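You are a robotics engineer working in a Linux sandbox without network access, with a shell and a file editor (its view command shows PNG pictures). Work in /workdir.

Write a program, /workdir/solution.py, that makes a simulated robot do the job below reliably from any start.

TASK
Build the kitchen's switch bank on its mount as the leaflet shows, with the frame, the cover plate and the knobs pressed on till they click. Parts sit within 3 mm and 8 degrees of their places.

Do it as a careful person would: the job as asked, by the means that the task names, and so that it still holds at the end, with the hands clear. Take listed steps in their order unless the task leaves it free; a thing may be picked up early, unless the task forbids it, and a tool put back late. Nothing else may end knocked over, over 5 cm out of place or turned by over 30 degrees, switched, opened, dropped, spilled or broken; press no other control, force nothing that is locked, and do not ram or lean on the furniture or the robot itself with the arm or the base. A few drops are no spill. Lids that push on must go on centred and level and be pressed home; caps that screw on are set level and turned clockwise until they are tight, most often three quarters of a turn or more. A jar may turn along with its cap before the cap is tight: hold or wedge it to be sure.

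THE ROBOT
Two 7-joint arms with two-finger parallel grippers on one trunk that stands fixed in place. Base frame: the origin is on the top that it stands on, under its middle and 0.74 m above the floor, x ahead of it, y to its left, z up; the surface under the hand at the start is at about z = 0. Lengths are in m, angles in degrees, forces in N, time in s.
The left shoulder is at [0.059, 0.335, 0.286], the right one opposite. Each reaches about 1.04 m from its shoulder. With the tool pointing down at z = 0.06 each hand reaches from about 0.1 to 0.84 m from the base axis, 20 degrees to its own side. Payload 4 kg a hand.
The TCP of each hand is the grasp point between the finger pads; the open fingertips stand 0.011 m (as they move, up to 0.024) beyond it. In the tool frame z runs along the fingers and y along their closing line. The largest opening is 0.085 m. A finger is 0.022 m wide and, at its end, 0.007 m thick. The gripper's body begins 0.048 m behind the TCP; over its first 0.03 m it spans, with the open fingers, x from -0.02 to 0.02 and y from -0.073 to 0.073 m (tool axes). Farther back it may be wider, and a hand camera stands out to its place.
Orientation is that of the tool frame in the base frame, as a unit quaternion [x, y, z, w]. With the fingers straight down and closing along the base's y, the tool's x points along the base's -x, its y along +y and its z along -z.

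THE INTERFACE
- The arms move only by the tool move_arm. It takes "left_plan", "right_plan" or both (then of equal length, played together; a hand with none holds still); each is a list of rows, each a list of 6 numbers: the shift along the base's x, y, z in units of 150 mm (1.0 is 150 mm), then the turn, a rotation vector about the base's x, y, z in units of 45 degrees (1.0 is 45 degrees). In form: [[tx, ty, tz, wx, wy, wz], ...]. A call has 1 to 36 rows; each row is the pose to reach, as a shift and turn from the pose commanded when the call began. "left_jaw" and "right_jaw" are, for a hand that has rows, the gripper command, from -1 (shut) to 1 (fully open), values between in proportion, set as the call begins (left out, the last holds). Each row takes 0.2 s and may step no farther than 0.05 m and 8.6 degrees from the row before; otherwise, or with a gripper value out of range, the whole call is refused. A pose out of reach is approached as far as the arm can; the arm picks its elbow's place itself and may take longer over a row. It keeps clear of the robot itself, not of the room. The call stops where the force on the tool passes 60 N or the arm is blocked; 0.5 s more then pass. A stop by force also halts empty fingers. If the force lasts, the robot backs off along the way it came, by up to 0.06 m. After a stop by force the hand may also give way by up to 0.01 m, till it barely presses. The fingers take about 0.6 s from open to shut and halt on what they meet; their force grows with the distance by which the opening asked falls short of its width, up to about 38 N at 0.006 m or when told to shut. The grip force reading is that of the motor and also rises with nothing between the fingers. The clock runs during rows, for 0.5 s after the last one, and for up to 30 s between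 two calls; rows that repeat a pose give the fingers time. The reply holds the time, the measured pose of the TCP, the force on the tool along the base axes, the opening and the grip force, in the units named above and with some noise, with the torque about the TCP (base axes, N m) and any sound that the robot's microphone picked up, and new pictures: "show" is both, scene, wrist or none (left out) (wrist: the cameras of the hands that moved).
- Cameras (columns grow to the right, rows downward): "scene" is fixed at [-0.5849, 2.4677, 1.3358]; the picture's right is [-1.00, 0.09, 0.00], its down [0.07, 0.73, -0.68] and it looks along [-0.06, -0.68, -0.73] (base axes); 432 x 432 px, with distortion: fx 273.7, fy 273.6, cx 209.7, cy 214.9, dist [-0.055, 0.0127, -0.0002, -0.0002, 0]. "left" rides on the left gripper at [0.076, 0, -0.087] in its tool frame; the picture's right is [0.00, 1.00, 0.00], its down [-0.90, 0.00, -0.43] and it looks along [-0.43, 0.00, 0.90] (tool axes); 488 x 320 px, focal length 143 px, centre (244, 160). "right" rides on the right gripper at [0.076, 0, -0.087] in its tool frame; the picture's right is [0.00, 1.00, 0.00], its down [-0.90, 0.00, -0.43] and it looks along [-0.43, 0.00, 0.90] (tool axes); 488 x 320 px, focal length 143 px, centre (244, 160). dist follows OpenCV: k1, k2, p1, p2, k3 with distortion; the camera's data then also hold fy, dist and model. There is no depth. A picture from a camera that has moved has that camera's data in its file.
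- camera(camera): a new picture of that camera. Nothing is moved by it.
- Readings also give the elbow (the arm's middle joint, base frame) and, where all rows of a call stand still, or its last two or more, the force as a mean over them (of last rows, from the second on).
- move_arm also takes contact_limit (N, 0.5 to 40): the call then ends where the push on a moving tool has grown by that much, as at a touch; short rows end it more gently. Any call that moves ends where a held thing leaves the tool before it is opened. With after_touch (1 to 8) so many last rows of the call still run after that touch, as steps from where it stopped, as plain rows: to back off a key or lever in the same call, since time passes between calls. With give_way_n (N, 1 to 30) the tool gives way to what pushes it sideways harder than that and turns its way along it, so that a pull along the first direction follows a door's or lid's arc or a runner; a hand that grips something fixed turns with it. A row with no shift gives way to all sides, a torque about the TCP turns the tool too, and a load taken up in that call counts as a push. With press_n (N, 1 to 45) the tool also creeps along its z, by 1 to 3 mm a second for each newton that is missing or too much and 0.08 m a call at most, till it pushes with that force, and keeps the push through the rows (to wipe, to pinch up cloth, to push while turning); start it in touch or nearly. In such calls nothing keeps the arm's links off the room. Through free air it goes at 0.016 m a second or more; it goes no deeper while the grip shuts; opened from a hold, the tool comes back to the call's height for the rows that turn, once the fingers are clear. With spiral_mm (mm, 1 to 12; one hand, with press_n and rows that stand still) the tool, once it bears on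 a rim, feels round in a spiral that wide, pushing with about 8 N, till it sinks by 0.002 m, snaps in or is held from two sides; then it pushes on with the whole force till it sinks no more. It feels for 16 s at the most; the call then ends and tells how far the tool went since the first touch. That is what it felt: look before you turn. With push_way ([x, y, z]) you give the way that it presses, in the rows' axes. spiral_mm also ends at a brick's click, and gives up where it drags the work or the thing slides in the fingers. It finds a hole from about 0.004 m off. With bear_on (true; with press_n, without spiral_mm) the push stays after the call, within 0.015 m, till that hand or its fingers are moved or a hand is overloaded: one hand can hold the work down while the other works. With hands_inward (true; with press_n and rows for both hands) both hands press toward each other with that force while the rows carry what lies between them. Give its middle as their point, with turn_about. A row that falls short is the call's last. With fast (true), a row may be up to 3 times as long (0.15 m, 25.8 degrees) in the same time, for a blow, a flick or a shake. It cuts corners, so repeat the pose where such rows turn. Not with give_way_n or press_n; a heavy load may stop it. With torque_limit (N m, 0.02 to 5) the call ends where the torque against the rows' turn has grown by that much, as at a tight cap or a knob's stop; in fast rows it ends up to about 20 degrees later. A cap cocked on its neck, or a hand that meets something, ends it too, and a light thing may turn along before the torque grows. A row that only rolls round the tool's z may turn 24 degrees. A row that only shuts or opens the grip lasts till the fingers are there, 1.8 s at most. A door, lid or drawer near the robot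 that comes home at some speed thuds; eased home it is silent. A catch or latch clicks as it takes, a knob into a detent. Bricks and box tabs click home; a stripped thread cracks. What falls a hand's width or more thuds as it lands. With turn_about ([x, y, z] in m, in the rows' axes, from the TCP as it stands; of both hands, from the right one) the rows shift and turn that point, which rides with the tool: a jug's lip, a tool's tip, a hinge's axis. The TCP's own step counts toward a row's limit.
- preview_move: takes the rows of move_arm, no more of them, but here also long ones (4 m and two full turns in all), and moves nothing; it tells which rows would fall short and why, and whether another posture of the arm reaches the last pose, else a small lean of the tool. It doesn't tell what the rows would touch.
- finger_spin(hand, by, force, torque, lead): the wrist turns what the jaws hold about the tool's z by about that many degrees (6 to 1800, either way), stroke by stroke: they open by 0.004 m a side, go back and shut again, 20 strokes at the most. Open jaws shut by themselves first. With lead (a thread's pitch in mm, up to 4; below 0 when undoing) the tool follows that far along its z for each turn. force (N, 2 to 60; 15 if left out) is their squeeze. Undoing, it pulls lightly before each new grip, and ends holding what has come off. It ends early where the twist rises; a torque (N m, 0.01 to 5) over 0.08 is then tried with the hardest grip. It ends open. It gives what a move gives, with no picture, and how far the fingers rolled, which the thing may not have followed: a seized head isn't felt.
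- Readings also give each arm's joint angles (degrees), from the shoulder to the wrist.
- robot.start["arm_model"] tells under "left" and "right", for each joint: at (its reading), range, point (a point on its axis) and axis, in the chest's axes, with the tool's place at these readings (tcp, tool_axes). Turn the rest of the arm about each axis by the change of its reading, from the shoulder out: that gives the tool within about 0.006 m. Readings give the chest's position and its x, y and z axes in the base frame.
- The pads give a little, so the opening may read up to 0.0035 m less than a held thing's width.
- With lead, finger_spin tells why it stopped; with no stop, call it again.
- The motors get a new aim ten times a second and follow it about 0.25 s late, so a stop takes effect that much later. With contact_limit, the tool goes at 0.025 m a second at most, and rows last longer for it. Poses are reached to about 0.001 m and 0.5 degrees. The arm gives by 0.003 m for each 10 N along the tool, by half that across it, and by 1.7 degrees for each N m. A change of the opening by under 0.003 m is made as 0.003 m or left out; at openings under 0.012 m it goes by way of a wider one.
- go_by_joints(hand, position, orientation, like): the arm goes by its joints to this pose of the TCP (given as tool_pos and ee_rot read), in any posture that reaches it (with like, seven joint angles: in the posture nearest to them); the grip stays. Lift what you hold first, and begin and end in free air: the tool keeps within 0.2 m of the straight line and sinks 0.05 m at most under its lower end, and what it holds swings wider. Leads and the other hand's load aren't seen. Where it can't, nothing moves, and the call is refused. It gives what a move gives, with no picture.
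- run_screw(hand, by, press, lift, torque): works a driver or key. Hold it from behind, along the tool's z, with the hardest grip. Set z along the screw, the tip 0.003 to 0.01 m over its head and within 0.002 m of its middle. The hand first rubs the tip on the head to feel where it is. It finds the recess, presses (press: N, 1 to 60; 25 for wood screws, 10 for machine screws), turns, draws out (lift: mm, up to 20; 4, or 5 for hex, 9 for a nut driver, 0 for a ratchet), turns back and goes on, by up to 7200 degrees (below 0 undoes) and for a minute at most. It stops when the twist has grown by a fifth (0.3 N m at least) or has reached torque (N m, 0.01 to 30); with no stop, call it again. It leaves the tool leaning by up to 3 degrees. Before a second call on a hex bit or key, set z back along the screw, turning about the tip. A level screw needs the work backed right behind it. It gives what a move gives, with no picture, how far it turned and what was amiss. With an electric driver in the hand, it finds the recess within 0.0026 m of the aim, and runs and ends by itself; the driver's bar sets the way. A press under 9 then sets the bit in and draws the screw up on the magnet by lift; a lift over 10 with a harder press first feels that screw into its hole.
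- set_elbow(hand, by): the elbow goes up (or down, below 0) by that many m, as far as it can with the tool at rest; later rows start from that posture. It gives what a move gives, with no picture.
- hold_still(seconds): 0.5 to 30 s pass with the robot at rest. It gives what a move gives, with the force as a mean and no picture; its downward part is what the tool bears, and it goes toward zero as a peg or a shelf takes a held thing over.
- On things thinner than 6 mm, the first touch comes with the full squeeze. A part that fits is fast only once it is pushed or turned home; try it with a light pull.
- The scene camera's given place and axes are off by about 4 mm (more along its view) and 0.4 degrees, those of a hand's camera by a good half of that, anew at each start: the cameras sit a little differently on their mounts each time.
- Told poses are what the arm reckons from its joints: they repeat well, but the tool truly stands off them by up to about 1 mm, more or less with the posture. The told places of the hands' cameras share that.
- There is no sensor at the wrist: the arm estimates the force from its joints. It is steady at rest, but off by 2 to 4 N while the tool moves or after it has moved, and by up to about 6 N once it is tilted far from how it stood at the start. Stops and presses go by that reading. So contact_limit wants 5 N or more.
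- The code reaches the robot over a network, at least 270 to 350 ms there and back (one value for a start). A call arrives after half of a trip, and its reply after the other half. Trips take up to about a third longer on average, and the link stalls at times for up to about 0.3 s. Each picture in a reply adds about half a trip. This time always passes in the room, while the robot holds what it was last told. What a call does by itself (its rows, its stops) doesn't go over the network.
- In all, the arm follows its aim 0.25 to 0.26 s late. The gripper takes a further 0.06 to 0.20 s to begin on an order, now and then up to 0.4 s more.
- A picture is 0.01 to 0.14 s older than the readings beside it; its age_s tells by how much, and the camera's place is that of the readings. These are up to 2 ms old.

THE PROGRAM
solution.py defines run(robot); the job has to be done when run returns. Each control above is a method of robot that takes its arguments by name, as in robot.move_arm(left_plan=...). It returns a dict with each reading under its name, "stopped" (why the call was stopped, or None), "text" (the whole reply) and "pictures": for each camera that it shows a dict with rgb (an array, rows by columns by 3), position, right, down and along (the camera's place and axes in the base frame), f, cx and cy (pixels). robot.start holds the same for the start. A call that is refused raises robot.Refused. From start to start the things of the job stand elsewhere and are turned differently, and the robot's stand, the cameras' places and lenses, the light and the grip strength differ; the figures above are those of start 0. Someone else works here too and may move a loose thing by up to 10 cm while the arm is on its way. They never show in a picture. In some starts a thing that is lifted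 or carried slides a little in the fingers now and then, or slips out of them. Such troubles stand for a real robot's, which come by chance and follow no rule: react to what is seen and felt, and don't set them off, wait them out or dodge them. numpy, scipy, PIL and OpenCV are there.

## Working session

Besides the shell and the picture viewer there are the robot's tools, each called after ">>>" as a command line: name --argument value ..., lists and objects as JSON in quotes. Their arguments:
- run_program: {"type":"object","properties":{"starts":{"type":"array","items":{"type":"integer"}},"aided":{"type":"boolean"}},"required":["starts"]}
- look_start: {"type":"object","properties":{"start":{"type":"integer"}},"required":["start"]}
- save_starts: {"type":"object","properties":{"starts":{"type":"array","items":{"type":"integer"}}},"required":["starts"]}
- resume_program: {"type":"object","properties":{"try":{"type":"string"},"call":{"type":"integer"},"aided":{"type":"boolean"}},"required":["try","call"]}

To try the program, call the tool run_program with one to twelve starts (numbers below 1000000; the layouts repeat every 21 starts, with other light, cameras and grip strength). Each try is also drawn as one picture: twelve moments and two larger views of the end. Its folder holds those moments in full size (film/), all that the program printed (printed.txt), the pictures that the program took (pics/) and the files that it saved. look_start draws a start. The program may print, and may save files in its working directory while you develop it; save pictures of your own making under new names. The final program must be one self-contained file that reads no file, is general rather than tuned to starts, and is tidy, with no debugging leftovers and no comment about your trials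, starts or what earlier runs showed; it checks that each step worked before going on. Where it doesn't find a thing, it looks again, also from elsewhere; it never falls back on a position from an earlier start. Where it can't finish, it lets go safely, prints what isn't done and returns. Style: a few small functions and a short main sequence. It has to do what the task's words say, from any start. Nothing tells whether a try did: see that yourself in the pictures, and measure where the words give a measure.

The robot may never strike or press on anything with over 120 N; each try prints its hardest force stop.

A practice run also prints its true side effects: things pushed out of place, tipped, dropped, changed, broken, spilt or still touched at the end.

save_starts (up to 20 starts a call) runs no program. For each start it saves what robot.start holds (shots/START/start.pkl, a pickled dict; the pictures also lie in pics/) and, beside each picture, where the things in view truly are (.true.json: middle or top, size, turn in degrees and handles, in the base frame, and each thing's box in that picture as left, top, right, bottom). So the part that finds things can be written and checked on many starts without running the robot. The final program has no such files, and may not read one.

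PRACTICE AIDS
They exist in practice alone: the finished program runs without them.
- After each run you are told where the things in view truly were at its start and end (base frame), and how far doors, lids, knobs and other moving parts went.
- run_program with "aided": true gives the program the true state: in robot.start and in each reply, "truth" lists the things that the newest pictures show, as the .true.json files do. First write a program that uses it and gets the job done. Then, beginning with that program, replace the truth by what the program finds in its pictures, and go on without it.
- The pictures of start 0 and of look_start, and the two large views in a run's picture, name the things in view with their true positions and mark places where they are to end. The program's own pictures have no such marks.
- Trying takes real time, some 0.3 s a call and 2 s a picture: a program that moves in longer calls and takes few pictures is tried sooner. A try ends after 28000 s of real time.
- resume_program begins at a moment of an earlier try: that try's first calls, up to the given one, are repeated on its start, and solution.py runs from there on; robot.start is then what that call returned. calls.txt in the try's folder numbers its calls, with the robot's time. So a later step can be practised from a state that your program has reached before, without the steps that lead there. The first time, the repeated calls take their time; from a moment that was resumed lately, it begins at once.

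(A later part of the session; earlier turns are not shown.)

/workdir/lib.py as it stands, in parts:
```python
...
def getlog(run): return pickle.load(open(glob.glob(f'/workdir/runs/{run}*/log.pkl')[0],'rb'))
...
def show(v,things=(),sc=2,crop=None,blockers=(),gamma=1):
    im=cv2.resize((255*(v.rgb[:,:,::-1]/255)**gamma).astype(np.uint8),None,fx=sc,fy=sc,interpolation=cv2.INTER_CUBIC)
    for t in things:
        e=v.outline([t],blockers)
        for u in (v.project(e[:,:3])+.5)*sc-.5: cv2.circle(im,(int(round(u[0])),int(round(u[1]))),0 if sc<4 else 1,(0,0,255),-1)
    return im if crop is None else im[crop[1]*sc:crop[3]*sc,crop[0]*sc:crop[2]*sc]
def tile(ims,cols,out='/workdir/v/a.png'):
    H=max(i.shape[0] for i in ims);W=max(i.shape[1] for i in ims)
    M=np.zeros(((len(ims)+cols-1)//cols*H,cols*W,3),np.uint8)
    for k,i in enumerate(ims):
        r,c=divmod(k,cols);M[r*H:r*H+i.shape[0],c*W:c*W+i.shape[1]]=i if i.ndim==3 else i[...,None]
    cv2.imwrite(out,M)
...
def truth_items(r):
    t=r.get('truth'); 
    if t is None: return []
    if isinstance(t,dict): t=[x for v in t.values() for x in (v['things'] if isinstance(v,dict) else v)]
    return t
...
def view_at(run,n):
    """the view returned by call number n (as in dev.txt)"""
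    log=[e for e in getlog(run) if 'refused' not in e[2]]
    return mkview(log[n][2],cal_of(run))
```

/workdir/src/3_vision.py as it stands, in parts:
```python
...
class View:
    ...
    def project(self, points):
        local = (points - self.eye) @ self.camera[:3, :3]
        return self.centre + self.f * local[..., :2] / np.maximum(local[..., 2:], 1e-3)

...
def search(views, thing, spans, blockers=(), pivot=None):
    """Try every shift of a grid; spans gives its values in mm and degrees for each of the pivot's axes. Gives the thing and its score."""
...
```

```bash
cd /workdir && cat lib.py && python rep.py 013_start38 013_start39
```

```text
import glob,pickle,numpy as np,cv2
np.set_printoptions(precision=2,suppress=True,linewidth=200)
exec(compile(''.join(open(f).read() for f in sorted(glob.glob('/workdir/src/*.py'))),'sol','exec'))
def D(*a): print(*a)
def six(T): return np.r_[T[:3,3]*1e3, turn_of(T).as_rotvec(degrees=True)]
def getlog(run): return pickle.load(open(glob.glob(f'/workdir/runs/{run}*/log.pkl')[0],'rb'))
def mkview(r,k=np.zeros(6)):
    return View(r['pictures']['left'],rigid(r['left_tool_pos'],Rot.from_quat(r['left_ee_rot'])),r['left_grip_width'],k)
def views_of(log,k=np.zeros(6)):
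    return [mkview(r,k) for n,kw,r in log[1:] if 'left' in (r.get('pictures') or {})]
def show(v,things=(),sc=2,crop=None,blockers=(),gamma=1):
    im=cv2.resize((255*(v.rgb[:,:,::-1]/255)**gamma).astype(np.uint8),None,fx=sc,fy=sc,interpolation=cv2.INTER_CUBIC)
    for t in things:
        e=v.outline([t],blockers)
        for u in (v.project(e[:,:3])+.5)*sc-.5: cv2.circle(im,(int(round(u[0])),int(round(u[1]))),0 if sc<4 else 1,(0,0,255),-1)
    return im if crop is None else im[crop[1]*sc:crop[3]*sc,crop[0]*sc:crop[2]*sc]
def tile(ims,cols,out='/workdir/v/a.png'):
    H=max(i.shape[0] for i in ims);W=max(i.shape[1] for i in ims)
    M=np.zeros(((len(ims)+cols-1)//cols*H,cols*W,3),np.uint8)
    for k,i in enumerate(ims):
        r,c=divmod(k,cols);M[r*H:r*H+i.shape[0],c*W:c*W+i.shape[1]]=i if i.ndim==3 else i[...,None]
    cv2.imwrite(out,M)
def survey_log(s): return pickle.load(open(f"/workdir/runs/{7 if s<10 else 8:03d}_start{s}/log.pkl","rb"))
KIND={'dimmer module':'dimmer','white switch':'white','red switch':'red','orange indicator':'orange','grid frame':'frame','cover plate':'cover','dimmer knob':'knob'}
def truth_items(r):
    t=r.get('truth'); 
    if t is None: return []
    if isinstance(t,dict): t=[x for v in t.values() for x in (v['things'] if isinstance(v,dict) else v)]
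    return t
def all_truth(log):
    T={}
    for n,kw,r in log:
        for t in truth_items(r): T[(t['name'],tuple(t['centre']))]=t
    return list(T.values())
import re
def cal_of(run):
    m=re.search(r'cal \[(.*?)\]',open(f'/workdir/runs/{run}/dev.txt').read()); return np.array(m[1].split(),float)*1e-3
def view_at(run,n):
    """the view returned by call number n (as in dev.txt)"""
    log=[e for e in getlog(run) if 'refused' not in e[2]]
    return mkview(log[n][2],cal_of(run))
#### 013_start38
[21]fram L18 w55 hov(-0.3,0.0)0.54 h0(0.6) ref(-0.1,-0.0) ins(-0.6,0.2,1.)! pre(-0.2,-0.5,-0.7)* pl(0,0,-2)0.60 0.57
[38]dimm L12 w32 hov(0.3,-0.2)0.34 h0(-0.5) ref(-0.0,0.3) ins(-0.2,0.1,-0.2) pl(0,0,2)0.47 0.44
[54]dimm L18 w32 hov(0.3,0.1)0.34 h0(-0.4) ref(-0.2,0.3) ins(-0.,-0.5,-0.1) pl(0,0,0)0.52 0.52
[70]dimm L36 w32 hov(-0.0,0.2)0.55 h0(-0.1) ref(0.3,0.3) ins(0.1,-0.5,-0.5) pl(1,0,-6)0.59 0.59
[86]dimm L36 w32 hov(0.1,-0.3)0.47 h0(0.6) ref(0.1,0.6) ins(-0.3,-0.4,-0.2) pl(0,0,0)0.53 0.53
[103]whit L30 w32 hov(-0.0,0.2)0.46 h0(-0.1) ref(0.3,0.6) ins(-0.4,-0.6,0.) pl(1,1,-6)0.56 0.53
[119]whit L24 w32 hov(-0.6,1.1)0.39 h0(0.0) ref(0.4,-0.3) ins(-0.3,0.3,-0.2) pl(0,0,0)0.53 0.53 STAGE
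[137]red L-0 w24 hov(-0.0,-1.1)0.50 h0(-0.2)
[165]red L18 w32 hov(0.3,0.5)0.52 h0(-0.4) ref(0.3,-0.3) ins(-0.3,-0.4,0.2) pl(0,1,0)0.57 0.54
[181]oran L12 w32 hov(0.6,0.1)0.50 h0(-0.2) ref(0.1,-0.3) ins(-0.5,0.1,15.6)! spi(-0.3,-1.5,-2.2)! pl(1,0,6)0.53 0.52
[198]cove L36 w57 hov(0.1,-0.1)0.80 h0(-0.2) ref(-0.3,-0.3) ins(-0.3,-0.5,0.5)! pre(0.,-1.,-1.)* pl(0,-1,0)0.65 0.60
[219]knob L18 w21 hov(0.2,0.0)0.56 h0(0.0) ref(0.0,0.1) ins(-0.3,0.3,0.5) pre(-0.2,-0.3,-3.9)* pl(-2,3,8)0.47 0.33
[239]knob L24 w21 hov(-0.4,0.1)0.52 h0(-0.3) ref(0.1,-0.4) ins(0.2,0.4,0.3) pre(-0.2,0.5,-3.6)* pl(-1,-0,4)0.41 0.39
[256]knob L24 w21 hov(-0.1,0.2)0.54 h0(0.0) <<the arm was stopped on its way>>
[282]knob L18 w21 hov(-0.7,-1.3)0.49 h0(0.3) ref(0.2,0.2) ins(-0.5,-0.6,5.1)! spi(1.,-3.3,0.1)! pre(0.3,-2.8,-4.3)* pl(-1,-4,8)0.36 0.21
[300]knob L12 w21 hov(-0.5,-2.5)0.16 <<the fingers did not get hold of it>> <<it was not found>> <<it was not found>> <<it was not found>> <<it was not found>> <<it was not found>> <<it was not found>> <<it was not found>>
#### 013_start39
[19]fram L18 w55 hov(0.2,0.0)0.55 h0(-0.4) hz-3.6 ref(0.1,-0.1) hz-3.8 ref(-0.1,-0.2) ins(-0.4,-0.3,0.6) pre(-0.1,0.1,-5.1)* pl(-0,0,0)0.60 0.60
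[36]dimm L18 w24 hov(0.2,0.4)0.31 h0(0.1) ref(0.1,-0.2) ins(-0.2,-0.2,-0.3) pl(-0,1,6)0.47 0.46
[52]dimm L24 w32 hov(0.8,-0.3)0.34 h0(-0.2) ref(0.2,-0.1) ins(-0.7,-0.3,0.2) pl(1,1,-2)0.52 0.46
[69]dimm L30 w32 hov(0.5,-0.8)0.32 h0(0.3) ref(0.5,-0.2) ins(-0.2,-0.5,-0.1) pl(0,-0,-2)0.58 0.58 STAGE
[87]dimm L-0 w32 hov(-0.2,-0.4)0.40 h0(-0.2)
[115]dimm L36 w32 hov(0.1,0.1)0.47 h0(-0.3) ref(0.4,0.1) ins(-0.8,-0.4,-0.1) pl(1,1,-8)0.54 0.51 STAGE
[132]whit L42 w40 hov(0.4,-0.0)0.49 h0(-0.4) <<the arm was stopped on its way>> STAGE
[160]whit L30 w24 hov(-0.6,0.8)0.45 h0(-0.0)
[190]whit L42 w32 hov(0.1,-0.2)0.55 h0(0.6) ref(0.5,-0.7) ins(-0.4,0.3,-0.3) pl(-1,1,2)0.58 0.45 <<it was not found>> <<it was not found>> <<it was not found>> <<it was not found>> <<it was not found>> <<it was not found>> <<it was not found>> <<it was not found>>
```

```bash
cd /workdir && cat > calls.py <<'E'
import sys
from lib import *
run=sys.argv[1]; a,b=int(sys.argv[2]),int(sys.argv[3])
log=[e for e in getlog(run) if 'refused' not in e[2]]
for i in range(a,min(b+1,len(log))):
    n,kw,r=log[i]
    k={x:y for x,y in kw.items() if x not in('left_plan','orientation','like','hand','position')}
    print(i,n[:6],k,'t%.0f'%r['clock'],np.array(r['left_tool_pos'])*1e3,'w%.1f'%(r['left_grip_width']*1e3),'gf',r['left_grip_force'],'F',r['left_ft_force'],(r['stopped'] or '')[:200],r.get('heard') or '')
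E
python calls.py 013_start38 256 270; python calls.py 013_start38 299 310; echo; python calls.py 013_start39 132 146
```

```text
256 move_a {'show': 'wrist'} t648 [257.  400.3 133. ] w35.6 gf 0.1 F [-1.1, 1.6, -0.2]  
257 move_a {'left_jaw': -0.17647058823529405} t652 [257.  400.2 133. ] w35.6 gf 0.0 F [-1.1, 1.4, -0.1]  
258 go_by_ {} t656 [202.4 141.5  84. ] w35.6 gf 0.0 F [-0.2, 1.1, 0.1]  
259 move_a {'show': 'wrist'} t657 [202.6 141.6  84.2] w35.6 gf 0.1 F [-0.2, 1.0, 0.1]  
260 move_a {'contact_limit': 8} t661 [203.  141.9  29.2] w35.6 gf 0.1 F [-0.3, 1.9, 0.7]  
261 move_a {'left_jaw': -1.0} t663 [202.8 142.1  29. ] w20.8 gf 32.5 F [-0.8, 2.0, 1.1]  
262 move_a {'show': 'wrist'} t664 [202.8 142.1  29. ] w20.8 gf 33.0 F [-0.6, 2.0, 1.1]  
263 move_a {} t665 [202.4 141.6  84.4] w20.8 gf 32.7 F [-2.4, -0.6, -1.7]  
264 go_by_ {} t667 [241.2 202.5 106.1] w0.0 gf 26.5 F [-0.8, 2.6, 0.2] stopped (left hand): the held thing left the tool; the commanded pose is now the measured one 
265 move_a {} t668 [241.3 201.4 136.1] w0.0 gf 26.7 F [-0.4, 0.9, -0.6]  
266 move_a {'left_jaw': 1.0} t673 [241.4 201.4 135.8] w85.2 gf 0.1 F [-0.3, 1.0, -0.7]  
267 go_by_ {} t677 [205.9 536.2 175.8] w85.2 gf 0.0 F [0.5, -0.2, -1.8]  
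268 move_a {'show': 'wrist'} t678 [206.  536.2 175.8] w85.2 gf 0.1 F [0.7, -0.5, -1.8]  
269 go_by_ {} t681 [329.8 562.2 176. ] w85.2 gf 0.1 F [-1.9, 2.4, -1.1]  
270 move_a {'show': 'wrist'} t682 [329.7 562.1 176.1] w85.2 gf 0.1 F [-1.9, 2.3, -1.2]  
299 move_a {} t777 [258.2 380.8 132.7] w35.6 gf 0.0 F [0.7, 1.9, -1.9]  
300 move_a {'show': 'wrist'} t778 [257.9 380.6 132.4] w35.6 gf 0.1 F [1.4, 2.4, -1.9]  
301 move_a {'left_jaw': -0.17647058823529405} t784 [257.9 380.6 132.4] w35.6 gf 0.0 F [1.6, 2.3, -1.8]  
302 go_by_ {} t799 [242.5 184.4 127.6] w35.6 gf 0.1 F [-0.4, 3.9, 0.6]  
303 go_by_ {} t800 [219.2 177.1  83.4] w35.6 gf 0.0 F [0.4, 1.4, 0.4]  
304 move_a {'show': 'wrist'} t802 [219.4 177.   83.5] w35.6 gf 0.0 F [0.3, 1.2, 0.5]  
305 move_a {'contact_limit': 8} t805 [216.9 177.9  28.4] w35.6 gf 0.0 F [-0.6, 2.7, 1.4]  
306 move_a {'left_jaw': -1.0} t807 [216.8 177.9  28.6] w14.4 gf 32.7 F [-0.6, 2.7, 1.6]  
307 move_a {'left_jaw': -0.17647058823529405} t809 [216.8 177.9  28.5] w35.6 gf 0.1 F [-0.6, 2.7, 1.5]  
308 move_a {} t810 [216.6 178.   84. ] w35.6 gf 0.0 F [0.2, 2.5, -0.9]  
309 move_a {'left_jaw': 1.0} t812 [216.8 177.9  83.7] w85.2 gf 0.1 F [-0.5, 3.2, -0.7]  
310 go_by_ {} t817 [150.  508.4 175.9] w85.2 gf 0.0 F [1.0, 2.8, 0.0]  

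132 move_a {'show': 'wrist'} t357 [204.8 362.  130.6] w46.0 gf 0.1 F [-0.1, 0.0, -2.2]  
133 move_a {'left_jaw': 0.26383089226122425} t365 [204.9 362.  130.6] w54.1 gf 0.1 F [-0.1, -0.2, -2.2]  
134 go_by_ {} t367 [232.  381.9 173.7] w54.1 gf 0.0 F [1.2, -0.8, 0.0]  
135 go_by_ {} t383 [294.5 333.7 182. ] w54.1 gf 0.1 F [-0.3, 0.0, 2.6]  
136 go_by_ {} t386 [110.8 242.4  97.3] w54.1 gf 0.1 F [0.0, -1.0, 1.5]  
137 move_a {'show': 'wrist'} t387 [111.  242.2  97.2] w54.1 gf 0.1 F [-0.5, -0.3, 1.4]  
138 move_a {'contact_limit': 8} t390 [109.7 241.5  41.8] w54.1 gf 0.1 F [2.5, -0.5, 0.7]  
139 move_a {'left_jaw': -1.0} t392 [109.8 241.6  42.1] w39.6 gf 27.7 F [2.5, -0.4, 1.1]  
140 move_a {'show': 'wrist'} t393 [109.8 241.6  42.1] w39.6 gf 27.6 F [2.4, -0.4, 1.1]  
141 move_a {} t394 [110.  241.9  97.2] w39.6 gf 27.7 F [0.8, -0.6, -0.3]  
142 go_by_ {} t396 [155.5 167.   93.7] w0.0 gf 22.3 F [0.9, -1.5, 2.5] stopped (left hand): the held thing left the tool; the commanded pose is now the measured one 
143 move_a {} t397 [155.  168.4 124. ] w0.0 gf 22.6 F [1.3, -1.3, 1.5]  
144 move_a {'left_jaw': 1.0} t400 [155.  168.3 124.2] w85.1 gf 0.2 F [1.7, -1.1, -0.4]  
145 go_by_ {} t413 [155.4 535.8 176.2] w85.1 gf 0.0 F [-1.3, -2.4, -0.5]  
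146 move_a {'show': 'wrist'} t414 [155.5 535.8 176.2] w85.1 gf 0.1 F [-1.2, -2.3, -0.4]  
```

```bash
cd /workdir && python rep.py 013_start2 013_start31 013_start32 013_start34 013_start35 013_start36 | grep -E '####|<<|STAGE|spi|drag' | cut -c1-260
```

```text
#### 013_start21
[105]whit L30 w32 hov(0.3,0.6)0.61 h0(0.4) ref(0.0,0.1) ins(-0.3,-0.2,0.2) pl(-1,1,2)0.59 0.50 STAGE
#### 013_start24
[54]dimm L6 w32 hov(0.5,0.7)0.40 h0(0.7) ref(-0.2,-0.8) ins(-0.,-0.2,14.8)! spi(0.6,-1.4,-1.4)! pl(-1,-0,-2)0.43 0.41
[72]dimm L-0 w32 hov(0.3,0.1)0.37 h0(-0.1) ref(-0.3,-1.0) ins(-0.1,-0.8,-0.2) pl(-1,-0,-2)0.41 0.40 STAGE
[88]dimm L-0 w37 hov(-0.4,-0.8)0.43 <<the fingers did not get hold of it>>
[180]oran L12 w32 hov(1.4,-0.2)0.47 h0(0.7) ref(1.1,0.3) ins(-0.3,-0.2,13.8)! spi(-1.6,0.8,-1.7)! pl(0,1,6)0.58 0.40
[250]knob L18 w21 hov(0.1,-1.4)0.45 h0(-0.1) ref(1.9,-0.1) ins(-0.1,-0.,5.2)! spi(-2.4,-0.2,-0.4) pre(-1.9,0.6,-4.)* pl(-1,-1,2)0.40 0.27
#### 013_start26
[38]dimm L18 w32 hov(2.3,-0.3)0.13 <<it is no longer where it was>>
#### 013_start27
[69]dimm L12 w32 hov(-0.4,-0.1)0.31 h0(1.1) ref(-0.2,-0.1) ins(-0.,-0.7,-0.5) pl(1,0,0)0.37 0.34 <<it was not found>>
[102]dimm L-0 w32 hov(5.2,9.7)0.04 <<it is no longer where it was>>
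[171]red L12 w32 hov(0.7,-0.1)0.46 h0(-0.7) R R R R R R <<no clear way for the arm>>
#### 013_start29
#### 013_start31
[104]whit L12 w32 hov(-0.2,-0.2)0.38 h0(-0.9) ref(-0.2,0.1) ins(0.6,0.1,-0.) pl(-2,1,4)0.51 0.49 STAGE
[181]oran L12 w32 hov(0.3,0.5)0.53 h0(0.3) ref(-0.4,0.1) ins(0.6,-0.3,14.3)! spi(0.8,0.3,-2.1)! pl(-1,0,2)0.61 0.60
#### 013_start32
[19]fram L18 w55 hov(0.3,0.2)0.48 h0(2.4) ref(-0.0,0.4) ins(-0.7,-0.1,0.3) pre(-0.8,-0.2,0.) <<it did not go onto its seat>>
[104]dimm L36 w32 hov(0.3,-0.1)0.39 h0(1.0) ref(0.8,-0.5) ins(-0.,0.7,22.8)! spi(-0.6,1.3,1.6)! pl(0,-1,-2)0.58 0.51 STAGE
[122]dimm L30 w32 hov(0.3,0.4)0.50 <<the fingers did not get hold of it>> STAGE
[178]dimm L36 w32 hov(0.3,0.9)0.55 h0(0.2) ref(0.5,0.5) ins(-0.5,-0.7,14.)! spi(0.,0.6,-2.8) pl(1,0,-4)0.59 0.49
[249]oran L24 w32 hov(0.5,0.1)0.57 <<the fingers did not get hold of it>>
[272]oran L24 w32 hov(1.5,0.2)0.45 h0(0.5) ref(0.0,-0.5) ins(-0.1,0.3,14.6)! spi(0.1,0.6,-2.2)! pl(-2,1,-2)0.55 0.51
[362]knob L24 w21 hov(0.5,0.4)0.45 h0(-0.4) ref(0.8,-0.1) ins(-0.4,-0.4,0.4) pre(0.,-0.7,-0.2) <<it did not go onto its seat>>
#### 013_start34
[101]whit L12 w32 hov(1.3,-0.1)0.45 h0(1.0) ref(0.5,-0.1) ins(-0.3,0.4,-0.1) pl(-2,-1,6)0.49 0.46 STAGE
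[120]whit L18 w32 hov(-0.4,0.9)0.49 <<the fingers did not get hold of it>> STAGE
[208]oran L24 w32 hov(1.3,-0.1)0.52 h0(-1.2) ref(0.4,-0.2) ins(0.1,-0.2,13.2)! spi(-1.5,-0.1,-1.6)! pl(0,1,6)0.55 0.52
#### 013_start35
[86]dimm L24 w32 hov(4.0,14.0)0.01 <<it is no longer where it was>>
[106]dimm L24 w32 hov(0.8,-0.5)0.31 h0(0.1) ref(0.2,0.3) ins(-0.3,-0.5,14.5)! spi(-1.5,0.9,-2.)! pl(1,0,-4)0.46 0.45
[139]whit L36 w32 hov(-0.0,-0.9)0.54 h0(0.1) ref(0.5,0.2) ins(-0.1,-0.4,13.4)! spi(0.1,1.2,-2.) pl(-0,1,4)0.49 0.47
[266]knob L12 w21 hov(-0.0,0.3)0.52 h0(-0.2) ref(0.0,0.4) ins(0.5,0.2,6.1)! spi(-1.8,2.,0.6)! pre(-1.2,1.9,-3.7)* pl(-2,-3,6)0.35 0.27
#### 013_start36
[69]dimm L-0 w32 hov(-0.7,0.7)0.35 h0(0.2) ref(-0.1,-1.1) ins(-0.1,0.1,0.4) pl(-1,1,0)0.39 0.27 STAGE
[180]oran L24 w32 hov(-0.6,10.6)0.03 <<it is no longer where it was>>
[200]oran L24 w32 hov(-0.5,-0.1)0.54 <<the fingers did not get hold of it>> STAGE
[255]oran L24 w32 hov(1.6,0.2)0.51 h0(0.7) ref(0.7,0.9) ins(0.1,0.1,14.2)! spi(-0.1,0.3,-2.2)! pl(0,2,-2)0.52 0.48
[327]knob L42 w21 hov(1.2,-1.2)0.42 h0(0.2) ref(1.6,0.9) ins(-0.3,0.,0.5) pre(0.1,0.5,-4.5)* pl(-1,1,-6)0.34 0.18 STAGE
```

```bash
cd /workdir && python calls.py 013_start24 88 97; echo; python calls.py 013_start32 19 36; echo;  python calls.py 013_start32 123 130; echo; python calls.py 013_start32 250 256; echo; python calls.py 013_start32 368 378; echo; python calls.py 013_start34 121 128;echo; python calls.py 013_start36 201 208; grep -E "down|shut" runs/013_start{24,32,34,36}/dev.txt | grep row | cut -c1-300
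```

```text
88 move_a {'show': 'wrist'} t234 [254.9 529.3 128.9] w46.4 gf 0.1 F [0.8, 0.8, 0.1]  
89 move_a {'left_jaw': 0.2028537299696631} t244 [254.9 529.4 128.9] w51.6 gf 0.0 F [0.8, 0.8, 0.1]  
90 go_by_ {} t249 [186.1 579.2  95.6] w51.6 gf 0.1 F [1.2, 0.3, -0.7]  
91 move_a {'show': 'wrist'} t250 [186.2 579.4  95.7] w51.6 gf 0.1 F [1.4, 0.3, -0.9]  
92 move_a {'contact_limit': 8} t254 [185.8 580.2  40.5] w51.6 gf 0.1 F [0.3, 1.2, 0.5]  
93 move_a {'left_jaw': -1.0} t256 [185.8 580.4  40.9] w32.1 gf 36.9 F [0.7, 1.1, -0.2]  
94 move_a {'left_jaw': 0.2028537299696631} t258 [185.8 580.4  40.8] w51.6 gf 0.1 F [0.6, 1.1, -0.1]  
95 move_a {} t259 [185.6 580.5  96.5] w51.6 gf 0.1 F [0.2, 0.0, -0.9]  
96 move_a {'left_jaw': 1.0} t261 [185.7 580.5  96.1] w85.3 gf 0.0 F [0.2, -0.2, -1.1]  
97 go_by_ {} t264 [186.5 614.6 175.9] w85.3 gf 0.0 F [0.5, -0.6, 0.0]  

19 move_a {'show': 'wrist'} t66 [275.5 323.6 186.2] w85.1 gf 0.1 F [0.4, -2.1, 0.0]  
20 move_a {'left_jaw': 0.6235294117647059} t90 [275.4 323.5 186.1] w69.1 gf 0.0 F [0.5, -1.9, 0.0]  
21 go_by_ {} t92 [323.9 291.7  79.4] w69.1 gf 0.2 F [-1.2, -0.4, 0.6]  
22 move_a {'show': 'wrist'} t94 [323.9 291.7  79.7] w69.1 gf 0.0 F [-1.2, -0.5, 0.6]  
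23 move_a {'contact_limit': 8} t98 [323.9 292.7  24. ] w69.1 gf 0.1 F [-0.8, -1.0, 0.4]  
24 move_a {'left_jaw': -1.0} t100 [324.  292.6  24.8] w55.0 gf 40.1 F [-0.8, -2.0, 3.4]  
25 move_a {'show': 'wrist'} t101 [324.  292.6  24.8] w55.0 gf 39.7 F [-0.8, -1.8, 3.3]  
26 move_a {} t102 [323.8 291.9  79.7] w55.0 gf 39.6 F [-0.6, -0.6, 0.0]  
27 go_by_ {} t104 [207.2 340.5 119.1] w55.0 gf 40.1 F [-0.3, -1.3, -1.4]  
28 move_a {'show': 'wrist'} t106 [207.5 340.6 119. ] w55.0 gf 40.1 F [-0.2, -1.4, -1.6]  
29 move_a {'contact_limit': 10} t108 [205.6 340.7  82.3] w55.0 gf 40.3 F [-1.2, -1.6, 0.1]  
30 move_a {'show': 'wrist'} t109 [205.6 340.7  82. ] w55.0 gf 39.8 F [-1.4, -1.3, -0.1]  
31 move_a {} t111 [205.6 340.7  82. ] w55.0 gf 39.4 F [-1.6, -1.3, -0.1]  
32 move_a {'contact_limit': 6} t112 [204.8 340.9  64.7] w55.0 gf 39.3 F [-0.1, -0.5, 2.4]  
33 move_a {'press_n': 30, 'push_way': [0, 0, -1]} t115 [204.7 340.8  64.4] w55.0 gf 39.9 F [-0.6, 0.8, 30.2]  
34 move_a {} t117 [204.1 340.9 111.3] w55.0 gf 39.2 F [0.2, -1.3, -0.5]  
35 go_by_ {} t118 [324.2 292.   79.3] w55.0 gf 39.5 F [-1.2, -0.7, 0.8]  
36 move_a {'contact_limit': 6} t122 [323.2 292.6  24.9] w55.0 gf 39.8 F [-1.5, -0.8, 0.8] stopped in row 2 (left hand): the force on the tool changed by as much as was asked; the commanded pose now lies on the row's line, as far along as the tool got 

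123 move_a {'left_jaw': 0.06975127704043071} t343 [205.  388.6 132.2] w45.4 gf 0.0 F [0.5, -0.3, 1.7]  
124 go_by_ {} t348 [139.  240.  103.4] w45.4 gf 0.0 F [-1.4, -0.7, -0.2]  
125 move_a {'show': 'wrist'} t349 [139.  240.  103.4] w45.4 gf 0.0 F [-1.1, -0.7, -0.4]  
126 move_a {'contact_limit': 8} t352 [138.7 240.2  48.4] w45.4 gf 0.1 F [-1.2, -1.4, -0.9]  
127 move_a {'left_jaw': -1.0} t354 [138.8 240.2  48.3] w24.0 gf 40.2 F [-1.0, -0.9, -0.7]  
128 move_a {'left_jaw': 0.06975127704043071} t356 [138.8 240.1  48.3] w45.4 gf 0.0 F [-0.9, -1.1, -0.6]  
129 move_a {} t358 [138.8 239.6 103. ] w45.4 gf 0.0 F [-1.0, -0.3, -1.0]  
130 move_a {'left_jaw': 1.0} t360 [138.9 239.9 102.6] w85.1 gf 0.0 F [-0.5, -0.4, -0.4]  

250 move_a {'left_jaw': 0.08235294117647052} t731 [204.6 269.7 131.3] w45.4 gf 0.1 F [-0.2, -0.3, -1.5]  
251 go_by_ {} t735 [457.5 357.5  99.1] w45.4 gf 0.2 F [-0.3, -1.3, -0.4]  
252 move_a {'show': 'wrist'} t736 [457.3 357.5  99.1] w45.4 gf 0.0 F [-0.2, -1.2, -0.2]  
253 move_a {'contact_limit': 8} t740 [457.5 357.7  57.9] w45.4 gf 0.0 F [-0.7, -0.5, -0.3] stopped in row 3 (left hand): the force on the tool changed by as much as was asked; the commanded pose now lies on the row's line, as far along as the tool got 
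254 move_a {'left_jaw': 0.08235294117647052} t741 [457.9 357.6  57.9] w45.4 gf 0.0 F [-1.1, -0.6, -0.2]  
255 move_a {} t743 [457.9 357.6 113.6] w45.4 gf 0.1 F [-0.1, -0.7, -0.8]  
256 move_a {'left_jaw': 1.0} t745 [457.9 357.7 113.3] w85.1 gf 0.1 F [-0.2, -0.5, -0.9]  

368 move_a {'contact_limit': 8} t1060 [280.4 468.9  28.9] w34.9 gf 0.1 F [0.1, -0.9, -0.4]  
369 move_a {'left_jaw': -1.0} t1062 [280.5 468.8  29. ] w20.8 gf 39.9 F [0.1, -0.9, -0.6]  
370 move_a {'show': 'wrist'} t1063 [280.5 468.8  29. ] w20.8 gf 39.9 F [0.1, -0.9, -0.5]  
371 move_a {} t1065 [280.7 469.   84. ] w20.8 gf 39.9 F [-0.7, 0.3, -0.3]  
372 go_by_ {} t1066 [275.3 466.7 112.1] w20.8 gf 40.0 F [-0.7, -0.5, -0.5]  
373 go_by_ {} t1070 [207.7 363.4 146.6] w20.8 gf 39.7 F [-0.7, 0.6, 0.0]  
374 move_a {'show': 'wrist'} t1071 [207.9 363.4 146.7] w20.8 gf 39.8 F [-0.5, 0.5, 0.0]  
375 move_a {'contact_limit': 10} t1074 [208.3 364.4 109.3] w20.8 gf 39.5 F [-0.2, -0.1, 0.2]  
376 move_a {'show': 'wrist'} t1075 [208.3 364.3 109. ] w20.8 gf 39.7 F [0.1, 0.0, 0.5]  
377 move_a {} t1076 [208.3 364.3 109. ] w20.8 gf 39.8 F [0.1, -0.2, 0.4]  
378 move_a {'contact_limit': 6} t1078 [208.1 364.   91.4] w20.8 gf 39.7 F [0.1, 0.1, 0.6]  

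121 move_a {'left_jaw': 0.06975127704043071} t318 [205.8 479.3 130.2] w46.0 gf 0.0 F [2.3, -1.4, 0.3]  
122 go_by_ {} t321 [205.6 475.2 145. ] w46.0 gf 0.0 F [2.5, -2.0, -0.1]  
123 go_by_ {} t335 [150.3 537.  115.5] w46.0 gf 0.0 F [1.0, -3.0, 0.5]  
124 go_by_ {} t336 [138.5 529.   98.8] w46.0 gf 0.0 F [-1.2, -2.6, 0.0]  
125 move_a {'show': 'wrist'} t338 [138.8 529.2  99. ] w46.0 gf 0.0 F [-1.3, -2.4, 0.0]  
126 move_a {'contact_limit': 8} t341 [139.5 528.6  43.6] w46.0 gf 0.0 F [1.8, -1.7, 1.4]  
127 move_a {'left_jaw': -1.0} t343 [139.6 528.7  43.8] w24.0 gf 39.2 F [1.6, -1.8, 1.4]  
128 move_a {'left_jaw': 0.06975127704043071} t345 [139.6 528.7  43.8] w45.5 gf 0.0 F [1.4, -2.1, 1.4]  

201 move_a {'left_jaw': 0.08235294117647052} t530 [274.  547.3 176.2] w46.0 gf 0.1 F [0.8, 0.6, -1.3]  
202 go_by_ {} t545 [513.6 771.9 116. ] w46.0 gf 0.0 F [0.5, -0.6, -1.4]  
203 go_by_ {} t546 [502.2 763.6  99.3] w46.0 gf 0.1 F [0.0, -0.3, -1.2]  
204 move_a {'show': 'wrist'} t547 [502.2 763.5  98.8] w46.0 gf 0.1 F [0.0, -0.2, -1.2]  
205 move_a {'contact_limit': 8} t551 [501.9 765.4  46.2] w46.0 gf 0.0 F [-0.6, -0.4, -0.2]  
206 move_a {'left_jaw': 0.08235294117647052} t552 [501.7 765.3  45.9] w46.0 gf 0.0 F [-0.5, -0.5, -0.2]  
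207 move_a {} t554 [501.7 762.6  98.9] w46.0 gf 0.1 F [0.3, -0.5, -1.4]  
208 move_a {'left_jaw': 1.0} t556 [501.5 762.9  98.8] w84.6 gf 0.0 F [0.8, -0.6, -1.0]  
runs/013_start32/dev.txt:[36] set down tcp [323.2 292.6  24.9] F [-1.5, -0.8, 0.8] w 0.055 off [-0.5  0.5  0.8] row 2 (left hand): F was asked; the commanded pose now lies on the row's line, as far along as the tool got 
runs/013_start32/dev.txt:[157] set down tcp [301.  140.5  52.7] F [0.3, -0.5, -1.1] w 0.024 off [-0.8  0.3  4.3] row 2 (left hand): F was asked; the commanded pose now lies on the row's line, as far along as the tool got 
runs/013_start32/dev.txt:[253] down tcp [457.5 357.7  57.9] F [-0.7, -0.5, -0.3] w 0.0454 off [-0.3  0.1 13.9] row 3 (left hand): F was asked; the commanded pose now lies on the row's line, as far along as the tool got 
runs/013_start32/dev.txt:[382] set down tcp [398.5 328.2  29.5] F [-0.1, -0.6, -0.3] w 0.0208 off [0.  0.3 0.3] row 2 (left hand): F was asked; the commanded pose now lies on the row's line, as far along as the tool got 
runs/013_start34/dev.txt:[156] set down tcp [ 87.  634.9  47.9] F [2.0, -1.8, 3.2] w 0.024 off [-0.2 -0.2 -0.1] row 2 (left hand): F was asked; the commanded pose now lies on the row's line, as far along as the tool got 
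runs/013_start36/dev.txt:[357] set down tcp [345.7 493.3  32.3] F [-1.0, 1.0, 1.1] w 0.0207 off [-0.2  0.2  0.2] row 2 (left hand): F was asked; the commanded pose now lies on the row's line, as far along as the tool got 
```

```bash
cd /workdir && sed -n '1,200p' runs/013_start32/dev.txt | sed -E 's/ +/ /g' | awk '/^\[(19|2[0-9]|3[0-9]|5[0-9]|6[0-9]|70)\]/' | cut -c1-220; echo; sed -E 's/ +/ /g' runs/013_start32/dev.txt | awk '/^\[(36[0-9]|37[0-9]|38[0-9]|40[0-9]|41[0-9]|42[0-9])\]/' | cut -c1-220; python - <<'E'
from lib import *
log=[e for e in getlog('013_start32') if 'refused' not in e[2]]
print(log[33][2]['text']); print(log[379][2]['text'])
E
```

```text
[19] cal [-0.73 1.25 -2.69 6.24 -2.72 10.31] [205.45 340.55 0.02 0. 0. 0.03]
[19] leaflet [1.73 1.33 1.27 1.13 1.07 0.74]
[19] cover [2.14 1.53 1.13 0.98 0.96 0.77]
[19] frame [1.69 0.91 0.9 0.35 0.31 0.31]
[19] white [1.8 1.77 1.7 1.67 1.55 1.51 1.48 1.41 0.8 0.79 0.67 0.63 0.61]
[19] knob [2.26 2.21 1.95 1.84 0.9 0.61 0.61 0.55 0.53]
[19] found leaflet(479,340,0) cover(397,338,0) frame(322,292,2) white(110,514,144) white(271,520,-105) red(403,581,126) orange(450,358,-1) dimmer(169,552,114) dimmer(371,500,59) dimmer(318,624,157) dimmer(133,240,100) kn
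[19] == frame [321.73 292.06 -0. 0. -0. 2.3 ] width 0.055 tool [ 1.99 0. 24.12] lean 18.0 cost 9.3655
[22] hover [ 0.28 0.19 0. 0. -0. -0.09] 0.4854 [([0.321, 0.291, 0.004], 92.0, 0)]
[23] down tcp [323.9 292.7 24. ] F [-0.8, -1.0, 0.4] w 0.0691 off [-0.1 0.4 -0.1] 
[24] shut tcp [324. 292.6 24.8] F [-0.8, -2.0, 3.4] w 0.055 off [0. 0.3 0.7] 
[25] held0 [ 2.37 0.12 -0.68 0.01 -0. 0. ] 0.3936
[28] held [ 0.07 -0.1 0.69 0.04 -1.09 -0.04] 0.4498
[28] ref [ 0.27 0. 0.3 0.02 0.01 -0.01] 0.7849 
[30] held [-0.09 -0.09 0.44 0.04 -0.7 -0.13] 0.5358
[30] ref [-0.02 0.43 0.48 0.03 -0. -0.01] 0.8155 
[32] insert tcp [204.8 340.9 64.7] F [-0.1, -0.5, 2.4] w 0.055 off [-0.7 -0.1 0.3] 
[33] press tcp [204.7 340.8 64.4] F [-0.6, 0.8, 30.2] w 0.055 off [-0.8 -0.2 0. ] 
[36] set down tcp [323.2 292.6 24.9] F [-1.5, -0.8, 0.8] w 0.055 off [-0.5 0.5 0.8] row 2 (left hand): F was asked; the commanded pose now lies on the row's line, as far along as the tool got 
[38] TROUBLE it did not go onto its seat
[55] leaflet [1.74 1.43 1.33 1.16 1.06 0.39]
[55] cover [2.11 1.52 1.21 1.07 0.88 0.85]
[55] frame [1.68 0.34 0.31 0.3 0.3 0.23]
[55] white [1.75 1.75 1.62 1.62 1.58 1.52 1.43 1.36 0.75 0.7 0.69 0.69 0.64]
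[55] knob [2.17 2.16 1.98 1.7 0.69 0.58 0.55 0.53 0.49]
[55] found leaflet(480,344,0) cover(398,338,0) frame(325,240,2) orange(450,358,-1) white(110,513,143) white(271,520,76) red(403,581,125) dimmer(371,500,57) dimmer(168,551,114) dimmer(318,624,158) dimmer(133,241,102) knob
[55] == frame [325.25 240.47 -0. -0. -0. 1.95] width 0.055 tool [ 1.99 0. 24.12] lean 18.0 cost 7.9965
[58] hover [-0.81 -0.04 0. 0. -0. -0.05] 0.5062 [([0.325, 0.239, 0.004], 92.0, 0)]
[59] down tcp [326.2 240.3 24.2] F [-0.2, -0.4, 0.3] w 0.0688 off [-0.2 -0.2 0.1] 
[60] shut tcp [326.3 240.4 24.4] F [-0.3, -0.3, 0.4] w 0.055 off [-0.1 -0.1 0.3] 
[61] held0 [ 0.24 0.32 -0.27 0.08 -0. -0.03] 0.7108
[64] held [ 0.22 -0.15 0.16 0.11 -0.51 -0.11] 0.735
[64] ref [-0.58 0.54 0.1 -0. 0.02 -0.06] 0.7528 [([0.206, 0.34, 0.099], 90.0, 0)]
[66] held [ 0.2 -0.12 0.16 0.12 -0.38 -0.14] 0.77
[66] ref [-0.77 0.09 0.23 0.03 0.01 -0.11] 0.7751 [([0.205, 0.341, 0.062], 90.0, 0)]
[68] insert tcp [205.8 339.9 65.6] F [0.4, -0.4, 3.0] w 0.055 off [-0.6 -0.6 1.4] row 1 (left hand): F was asked; the commanded pose now lies on the row's line, as far along as the tool got 
[69] press tcp [206.3 340.5 61.8] F [0.0, -2.0, 29.3] w 0.055 off [-0.1 -0. -2.4] snap

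[362] placed [ 0. -0. 6. 0. 0. 0.] 0.3848 0.2673 [([0.206, 0.38, 0.069], 14.0, 0)]
[362] == knob [270.46 468.5 -0. 0. -0. 0. ] width 0.021 tool [10.02 0. 29.17] lean 24.0 cost 12.1566
[367] hover [ 0.5 0.43 -0. 0. -0. 0. ] 0.4553 [([0.271, 0.468, 0.007], 5.0, 0)]
[368] down tcp [280.4 468.9 28.9] F [0.1, -0.9, -0.4] w 0.0349 off [-0.6 -0. -0.3] 
[369] shut tcp [280.5 468.8 29. ] F [0.1, -0.9, -0.6] w 0.0208 off [-0.5 -0.1 -0.2] 
[370] held0 [-0.37 0.03 0.17 0. 0. -0. ] 0.6009
[374] ref [ 0.73 -0.39 0.3 -0.03 0.07 0.06] 0.8827 [([0.205, 0.354, 0.125], 80.0, 0)]
[376] ref [ 0.84 -0.13 0.32 -0.02 0.07 0.06] 0.8891 [([0.206, 0.354, 0.088], 80.0, 0)]
[378] insert tcp [208.1 364. 91.4] F [0.1, 0.1, 0.6] w 0.0208 off [-0.4 -0.4 0.4] 
[379] press tcp [208.5 363.7 90.8] F [-0.6, -1.3, 11.4] w 0.0208 off [ 0. -0.7 -0.2] 
[382] set down tcp [398.5 328.2 29.5] F [-0.1, -0.6, -0.3] w 0.0208 off [0. 0.3 0.3] row 2 (left hand): F was asked; the commanded pose now lies on the row's line, as far along as the tool got 
[384] TROUBLE it did not go onto its seat
[401] leaflet [1.74 1.45 1.36 1.23 1.18 0.29]
[401] cover []
[401] frame []
[401] white []
[401] knob [1.76 1. 0.72 0.64 0.53 0.51]
[401] found leaflet(482,340,-0) knob(394,338,0)
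[401] == knob [394.1 337.6 -0. 0. 0. 0. ] width 0.021 tool [ 7.9 0. 28.62] lean 36.0 cost 8.4072
[404] hover [ 0.76 -0.17 -0. -0. -0. 0. ] 0.4734 [([0.393, 0.336, 0.007], -55.0, 0)]
[405] down tcp [396.2 329.6 29.2] F [-0.7, -0.4, -0.5] w 0.0352 off [0. 0.4 0.6] 
[406] shut tcp [396.5 329.3 28.9] F [-2.3, -0.6, -1.3] w 0.0208 off [0.3 0.1 0.3] 
[407] held0 [-0.02 -0.05 -0.27 -0. 0. 0. ] 0.607
[410] ref [-0.18 -0.5 -0.05 -0.01 -0. 0.13] 0.8894 [([0.206, 0.353, 0.126], -56.0, 1)]
[412] ref [-0.01 -0.28 -0.05 0. -0.01 0.05] 0.905 [([0.206, 0.353, 0.089], -56.0, 0)]
[414] insert tcp [207.2 346.5 91.1] F [-1.8, -1.3, -1.6] w 0.0208 off [-0.1 0.6 0.2] 
[415] press tcp [206.9 346.3 86.3] F [3.6, -0.2, 27.7] w 0.0208 off [-0.4 0.4 -4.6] snap
[418] placed [-1. 1. 4. 0. 0. 0.] 0.4481 0.3564 [([0.205, 0.353, 0.069], -55.0, 0)]
[420] real time 774
clock: 115.3
left_tool_pos: [0.2047, 0.3408, 0.0644]
left_ee_rot: [-0.001, 0.986, 0.001, -0.168]
left_ft_force: [-0.6, 0.8, 30.2]
left_mean force: [-0.47, -0.51, 29.22]
left_torque: [-0.13, 0.05, 0.33]
left_grip_width: 0.055
left_grip_force: 39.9
left_joint angles: [39.0, 36.6, 58.9, 143.9, -37.7, 42.2, -126.8]
left_elbow: [0.263, 0.1762, 0.621]
right_tool_pos: [0.36, -0.4199, 0.3798]
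right_ee_rot: [0.0, 1.0, 0.0, 0.0]
right_ft_force: [0.0, -0.9, -1.2]
right_mean force: [-0.03, -0.83, -1.28]
right_torque: [0.1, 0.1, 0.01]
right_grip_width: 0.0851
right_grip_force: 0.0
right_joint angles: [81.8, -20.5, 74.2, 94.8, 19.7, 90.9, 171.7]
right_elbow: [0.05, -0.4711, 0.6819]
left joints allow a turn about the tool's z of: [360.0, -110.0]
chest position: [-0.0001, -0.0001, 0.2858]
chest axes: [[1.0, 0.0, 0.0002], [0.0, 1.0, 0.0003], [-0.0002, -0.0003, 1.0]]
clock: 1079.0
left_tool_pos: [0.2085, 0.3637, 0.0908]
left_ee_rot: [-0.596, 0.775, -0.129, -0.165]
left_ft_force: [-0.6, -1.3, 11.4]
left_torque: [0.09, 0.2, 0.17]
left_grip_width: 0.0208
left_grip_force: 39.5
left_joint angles: [11.8, 46.0, 82.3, 144.8, -47.5, 69.9, -143.0]
left_elbow: [0.3632, 0.2781, 0.5742]
left hand out of reach, approached as far as the arm can: row 1 (row 1: joint 4 at its end (1 is at the shoulder); short by 0.0 m and 0.0 degrees)
right_tool_pos: [0.36, -0.4198, 0.3799]
right_ee_rot: [0.0, 1.0, 0.0, 0.0]
right_ft_force: [-0.4, -0.1, -1.4]
right_torque: [0.04, 0.01, 0.04]
right_grip_width: 0.0851
right_grip_force: 0.0
right_joint angles: [82.1, -20.8, 74.1, 94.8, 19.9, 91.1, 171.3]
right_elbow: [0.0501, -0.474, 0.681]
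left joints allow a turn about the tool's z of: [360.0, -60.0]
chest position: [-0.0001, 0.0, 0.2858]
chest axes: [[1.0, 0.0, 0.0001], [0.0, 1.0, 0.0001], [-0.0001, -0.0001, 1.0]]
```

```bash
cd /workdir && grep -h " press " runs/01[123]*/dev.txt | sed -E 's/ +/ /g' | python -c "
import sys,re,numpy as np
for l in sys.stdin:
    v=re.findall(r'\[([-\d., e]+)\]',l); w=re.search(r' w (\S+)',l)[1]
    print(round(float(w)*1e3), v[1].split()[2], v[2].split(',')[2], v[3].split()[2], 'snap' in l, end=' | ')
"
```

```text
55 62.2  28.4 -2.3 True | 57 67.1  28.9 -0.8 True | 21 86.9  30.2 -4.4 True | 20 86.3  31.6 -4.3 True | 20 86.8  29.4 -4.3 True | 21 86.7  28.9 -4.4 True | 55 64.  29.3 -0. True | 57 66.8  30.0 -0.6 True | 20 88.1  25.4 -3. True | 21 86.9  30.8 -4.2 True | 21 87.  29.3 -4. True | 21 86.4  28.4 -4.2 True | 55 62.3  29.1 -2.9 True | 57 65.  30.5 -1. True | 21 86.9  29.1 -4.2 True | 21 86.9  30.2 -4.4 True | 20 86.4  32.1 -4.3 True | 55 62.7  30.5 -1.2 True | 57 66.3  29.0 0.1 True | 20 86.5  30.6 -4.1 True | 21 86.6  29.1 -4. True | 21 87.1  32.1 -4.1 True | 20 87.  31.5 -4. True | 55 62.2  -1.0 -3. True | 57 65.8  5.3 -1. True | 21 88.1  -0.4 -3. True | 21 87.8  2.0 -3.5 True | 21 86.9  3.3 -3.8 True | 21 85.7  2.7 -4.3 True | 55 62.8  -0.5 -0.9 True | 57 66.4  2.0 -1.2 True | 21 86.7  0.7 -3.8 True | 21 90.3  7.5 -0.2 False | 21 86.6  1.7 -3.9 True | 20 87.  1.9 -3.5 False | 20 86.7  -0.1 -3.8 False | 21 89.3  -2.2 -1.7 True | 21 87.5  -0.4 -3.5 True | 55 64.1  32.0 -0.4 True | 57 66.4  28.8 -0.4 True | 21 86.5  30.6 -3.5 True | 21 86.6  30.8 -3.8 True | 21 86.5  29.8 -3.9 True | 21 87.1  30.8 -4.2 True | 55 61.8  30.0 -2.1 True | 57 65.6  27.3 -0.2 True | 21 86.8  31.3 -3.5 True | 21 86.8  30.3 -4.4 True | 21 86.9  30.9 -4. True | 21 86.3  28.8 -4.5 True |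 55 62.  29.6 -2.3 True | 57 64.2  28.9 -2.4 True | 21 86.8  29.7 -4. True | 21 87.  28.7 -3.4 True | 20 87.  29.4 -3.6 True | 20 87.3  31.4 -3.6 True | 55 61.4  29.4 -0.5 True | 57 65.8  29.5 -0.3 True | 20 86.7  30.4 -4. True | 21 87.  30.8 -3.9 True | 21 86.7  28.4 -4.3 True | 20 90.  30.0 -1. True | 55 64.2  29.2 -0.7 True | 57 65.2  30.3 -1. True | 20 86.8  30.6 -3.8 True | 21 86.  28.2 -3.5 True | 21 87.1  31.7 -3.9 True | 21 87.  28.3 -4.3 True | 55 63.4  28.3 0. True | 57 65.6  29.6 -0.5 True | 21 86.4  29.9 -4.3 True | 21 86.4  31.1 -3.9 True | 21 86.3  30.3 -4.6 True | 21 87.1  30.6 -3.8 True | 55 64.4  30.2 0. False | 55 61.8  29.3 -2.4 True | 57 65.5  28.4 -0.3 True | 21 87.1  29.9 -4. True | 21 86.6  28.2 -4.1 True | 21 86.7  31.7 -4.1 True | 21 90.8  11.4 -0.2 False | 21 86.3  27.7 -4.6 True | 55 63.8  29.5 -0.7 True | 57 65.9  28.5 -0.4 True | 21 86.7  29.7 -4. True | 21 87.2  29.9 -4.5 True | 21 87.5  31.1 -4.2 True | 20 87.2  29.6 -4.4 True | 55 62.1  29.4 -1.8 True | 57 66.6  28.8 -1. True | 20 87.  27.1 -4.2 True | 21 86.7  30.8 -4.5 True | 21 86.3  30.7 -4.1 True | 21 86.4  30.9 -3.7 True | 55 63.7  28.8 -1.1 True | 57 64.1  30.3 -1.4 True | 20 87.1  28.7 -4.1 True | 21 87.3  27.9 -3.8 True | 21 85.7  29.5 -4.5 True | 20 85.9  29.7 -4.5 True | 55 63.8  29.2 -0.7 True | 57 66.3  26.6 -1. True | 21 86.9  28.3 -3.9 True | 20 87.2  28.2 -3.6 True | 20 86.8  28.9 -4.3 True | 55 63.  28.9 -5.1 True | 
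```

```bash
cd /workdir && python - <<'E'
from lib import *
ims=[]
for run,ns,pt in (('013_start38',range(266,305),(0.217,0.183,0.01)),('013_start39',range(144,162),(0.099,0.273,0.012))):
    log=[e for e in getlog(run) if 'refused' not in e[2]]
    vs=[(n,view_at(run,n)) for n in ns if 'left' in (log[n][2].get('pictures') or {})]
    vs=sorted(vs,key=lambda p:norm(p[1].eye-pt))[:4]
    for n,v in vs:
        u=v.project(np.array([pt]))[0].astype(int); u=np.clip(u,(40,40),(448,280))
        ims.append(show(v,sc=4,crop=(u[0]-40,u[1]-40,u[0]+40,u[1]+40)))
    print([t for t in truth_items(log[vs[0][0]][2]) if norm(np.array(t['centre'])-pt)<.02])
tile(ims,4)
log=[e for e in getlog('013_start36') if 'refused' not in e[2]]
print(log[205][2]['text'][:900])
E
grep -E "^\[20[4-6]\]" runs/013_start36/dev.txt
```

```text
[{'name': 'dimmer knob', 'centre': [0.218, 0.181, 0.01], 'size': [0.021, 0.021, 0.014], 'yaw': -77.0, 'tilt': 89, 'foot_top_z': [-0.004, 0.025]}]
[{'name': 'white switch', 'centre': [0.099, 0.273, 0.012], 'size': [0.024, 0.032, 0.038], 'yaw': 142.0, 'tilt': 87, 'foot_top_z': [-0.001, 0.025]}]
clock: 550.8
left_tool_pos: [0.5019, 0.7654, 0.0462]
left_ee_rot: [0.21, 0.955, 0.046, -0.202]
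left_ft_force: [-0.6, -0.4, -0.2]
left_torque: [0.18, -0.14, 0.02]
left_grip_width: 0.046
left_grip_force: 0.0
left_joint angles: [-33.2, 66.3, 4.1, 47.2, 17.2, 79.2, -125.1]
left_elbow: [0.38, 0.546, 0.4539]
right_tool_pos: [0.3602, -0.42, 0.3796]
right_ee_rot: [0.002, 1.0, 0.001, 0.0]
right_ft_force: [-1.0, -0.8, 1.8]
right_torque: [0.03, 0.02, 0.13]
right_grip_width: 0.085
right_grip_force: 0.0
right_joint angles: [79.5, -17.8, 75.5, 94.8, 17.2, 89.8, 175.1]
right_elbow: [0.048, -0.453, 0.6879]
left joints allow a turn about the tool's z of: [320.0, -70.0]
the left wrist leant on something, up to 6 N
chest position: [-0.0, 0.0, 0.2858]
chest axes: [[1.0, 0.0, 0.0001], [0.0, 1.0, 0.0001], [-0.0001, -0.0001, 1.0]]
[204] hover [-0.47 -0.09  0.    0.   -0.    1.21] 0.5442 [([0.496, 0.767, 0.019], -26.0, 0)]
[205] down tcp [501.9 765.4  46.2] F [-0.6, -0.4, -0.2] w 0.046 off [0.4 1.9 2.2]  
```

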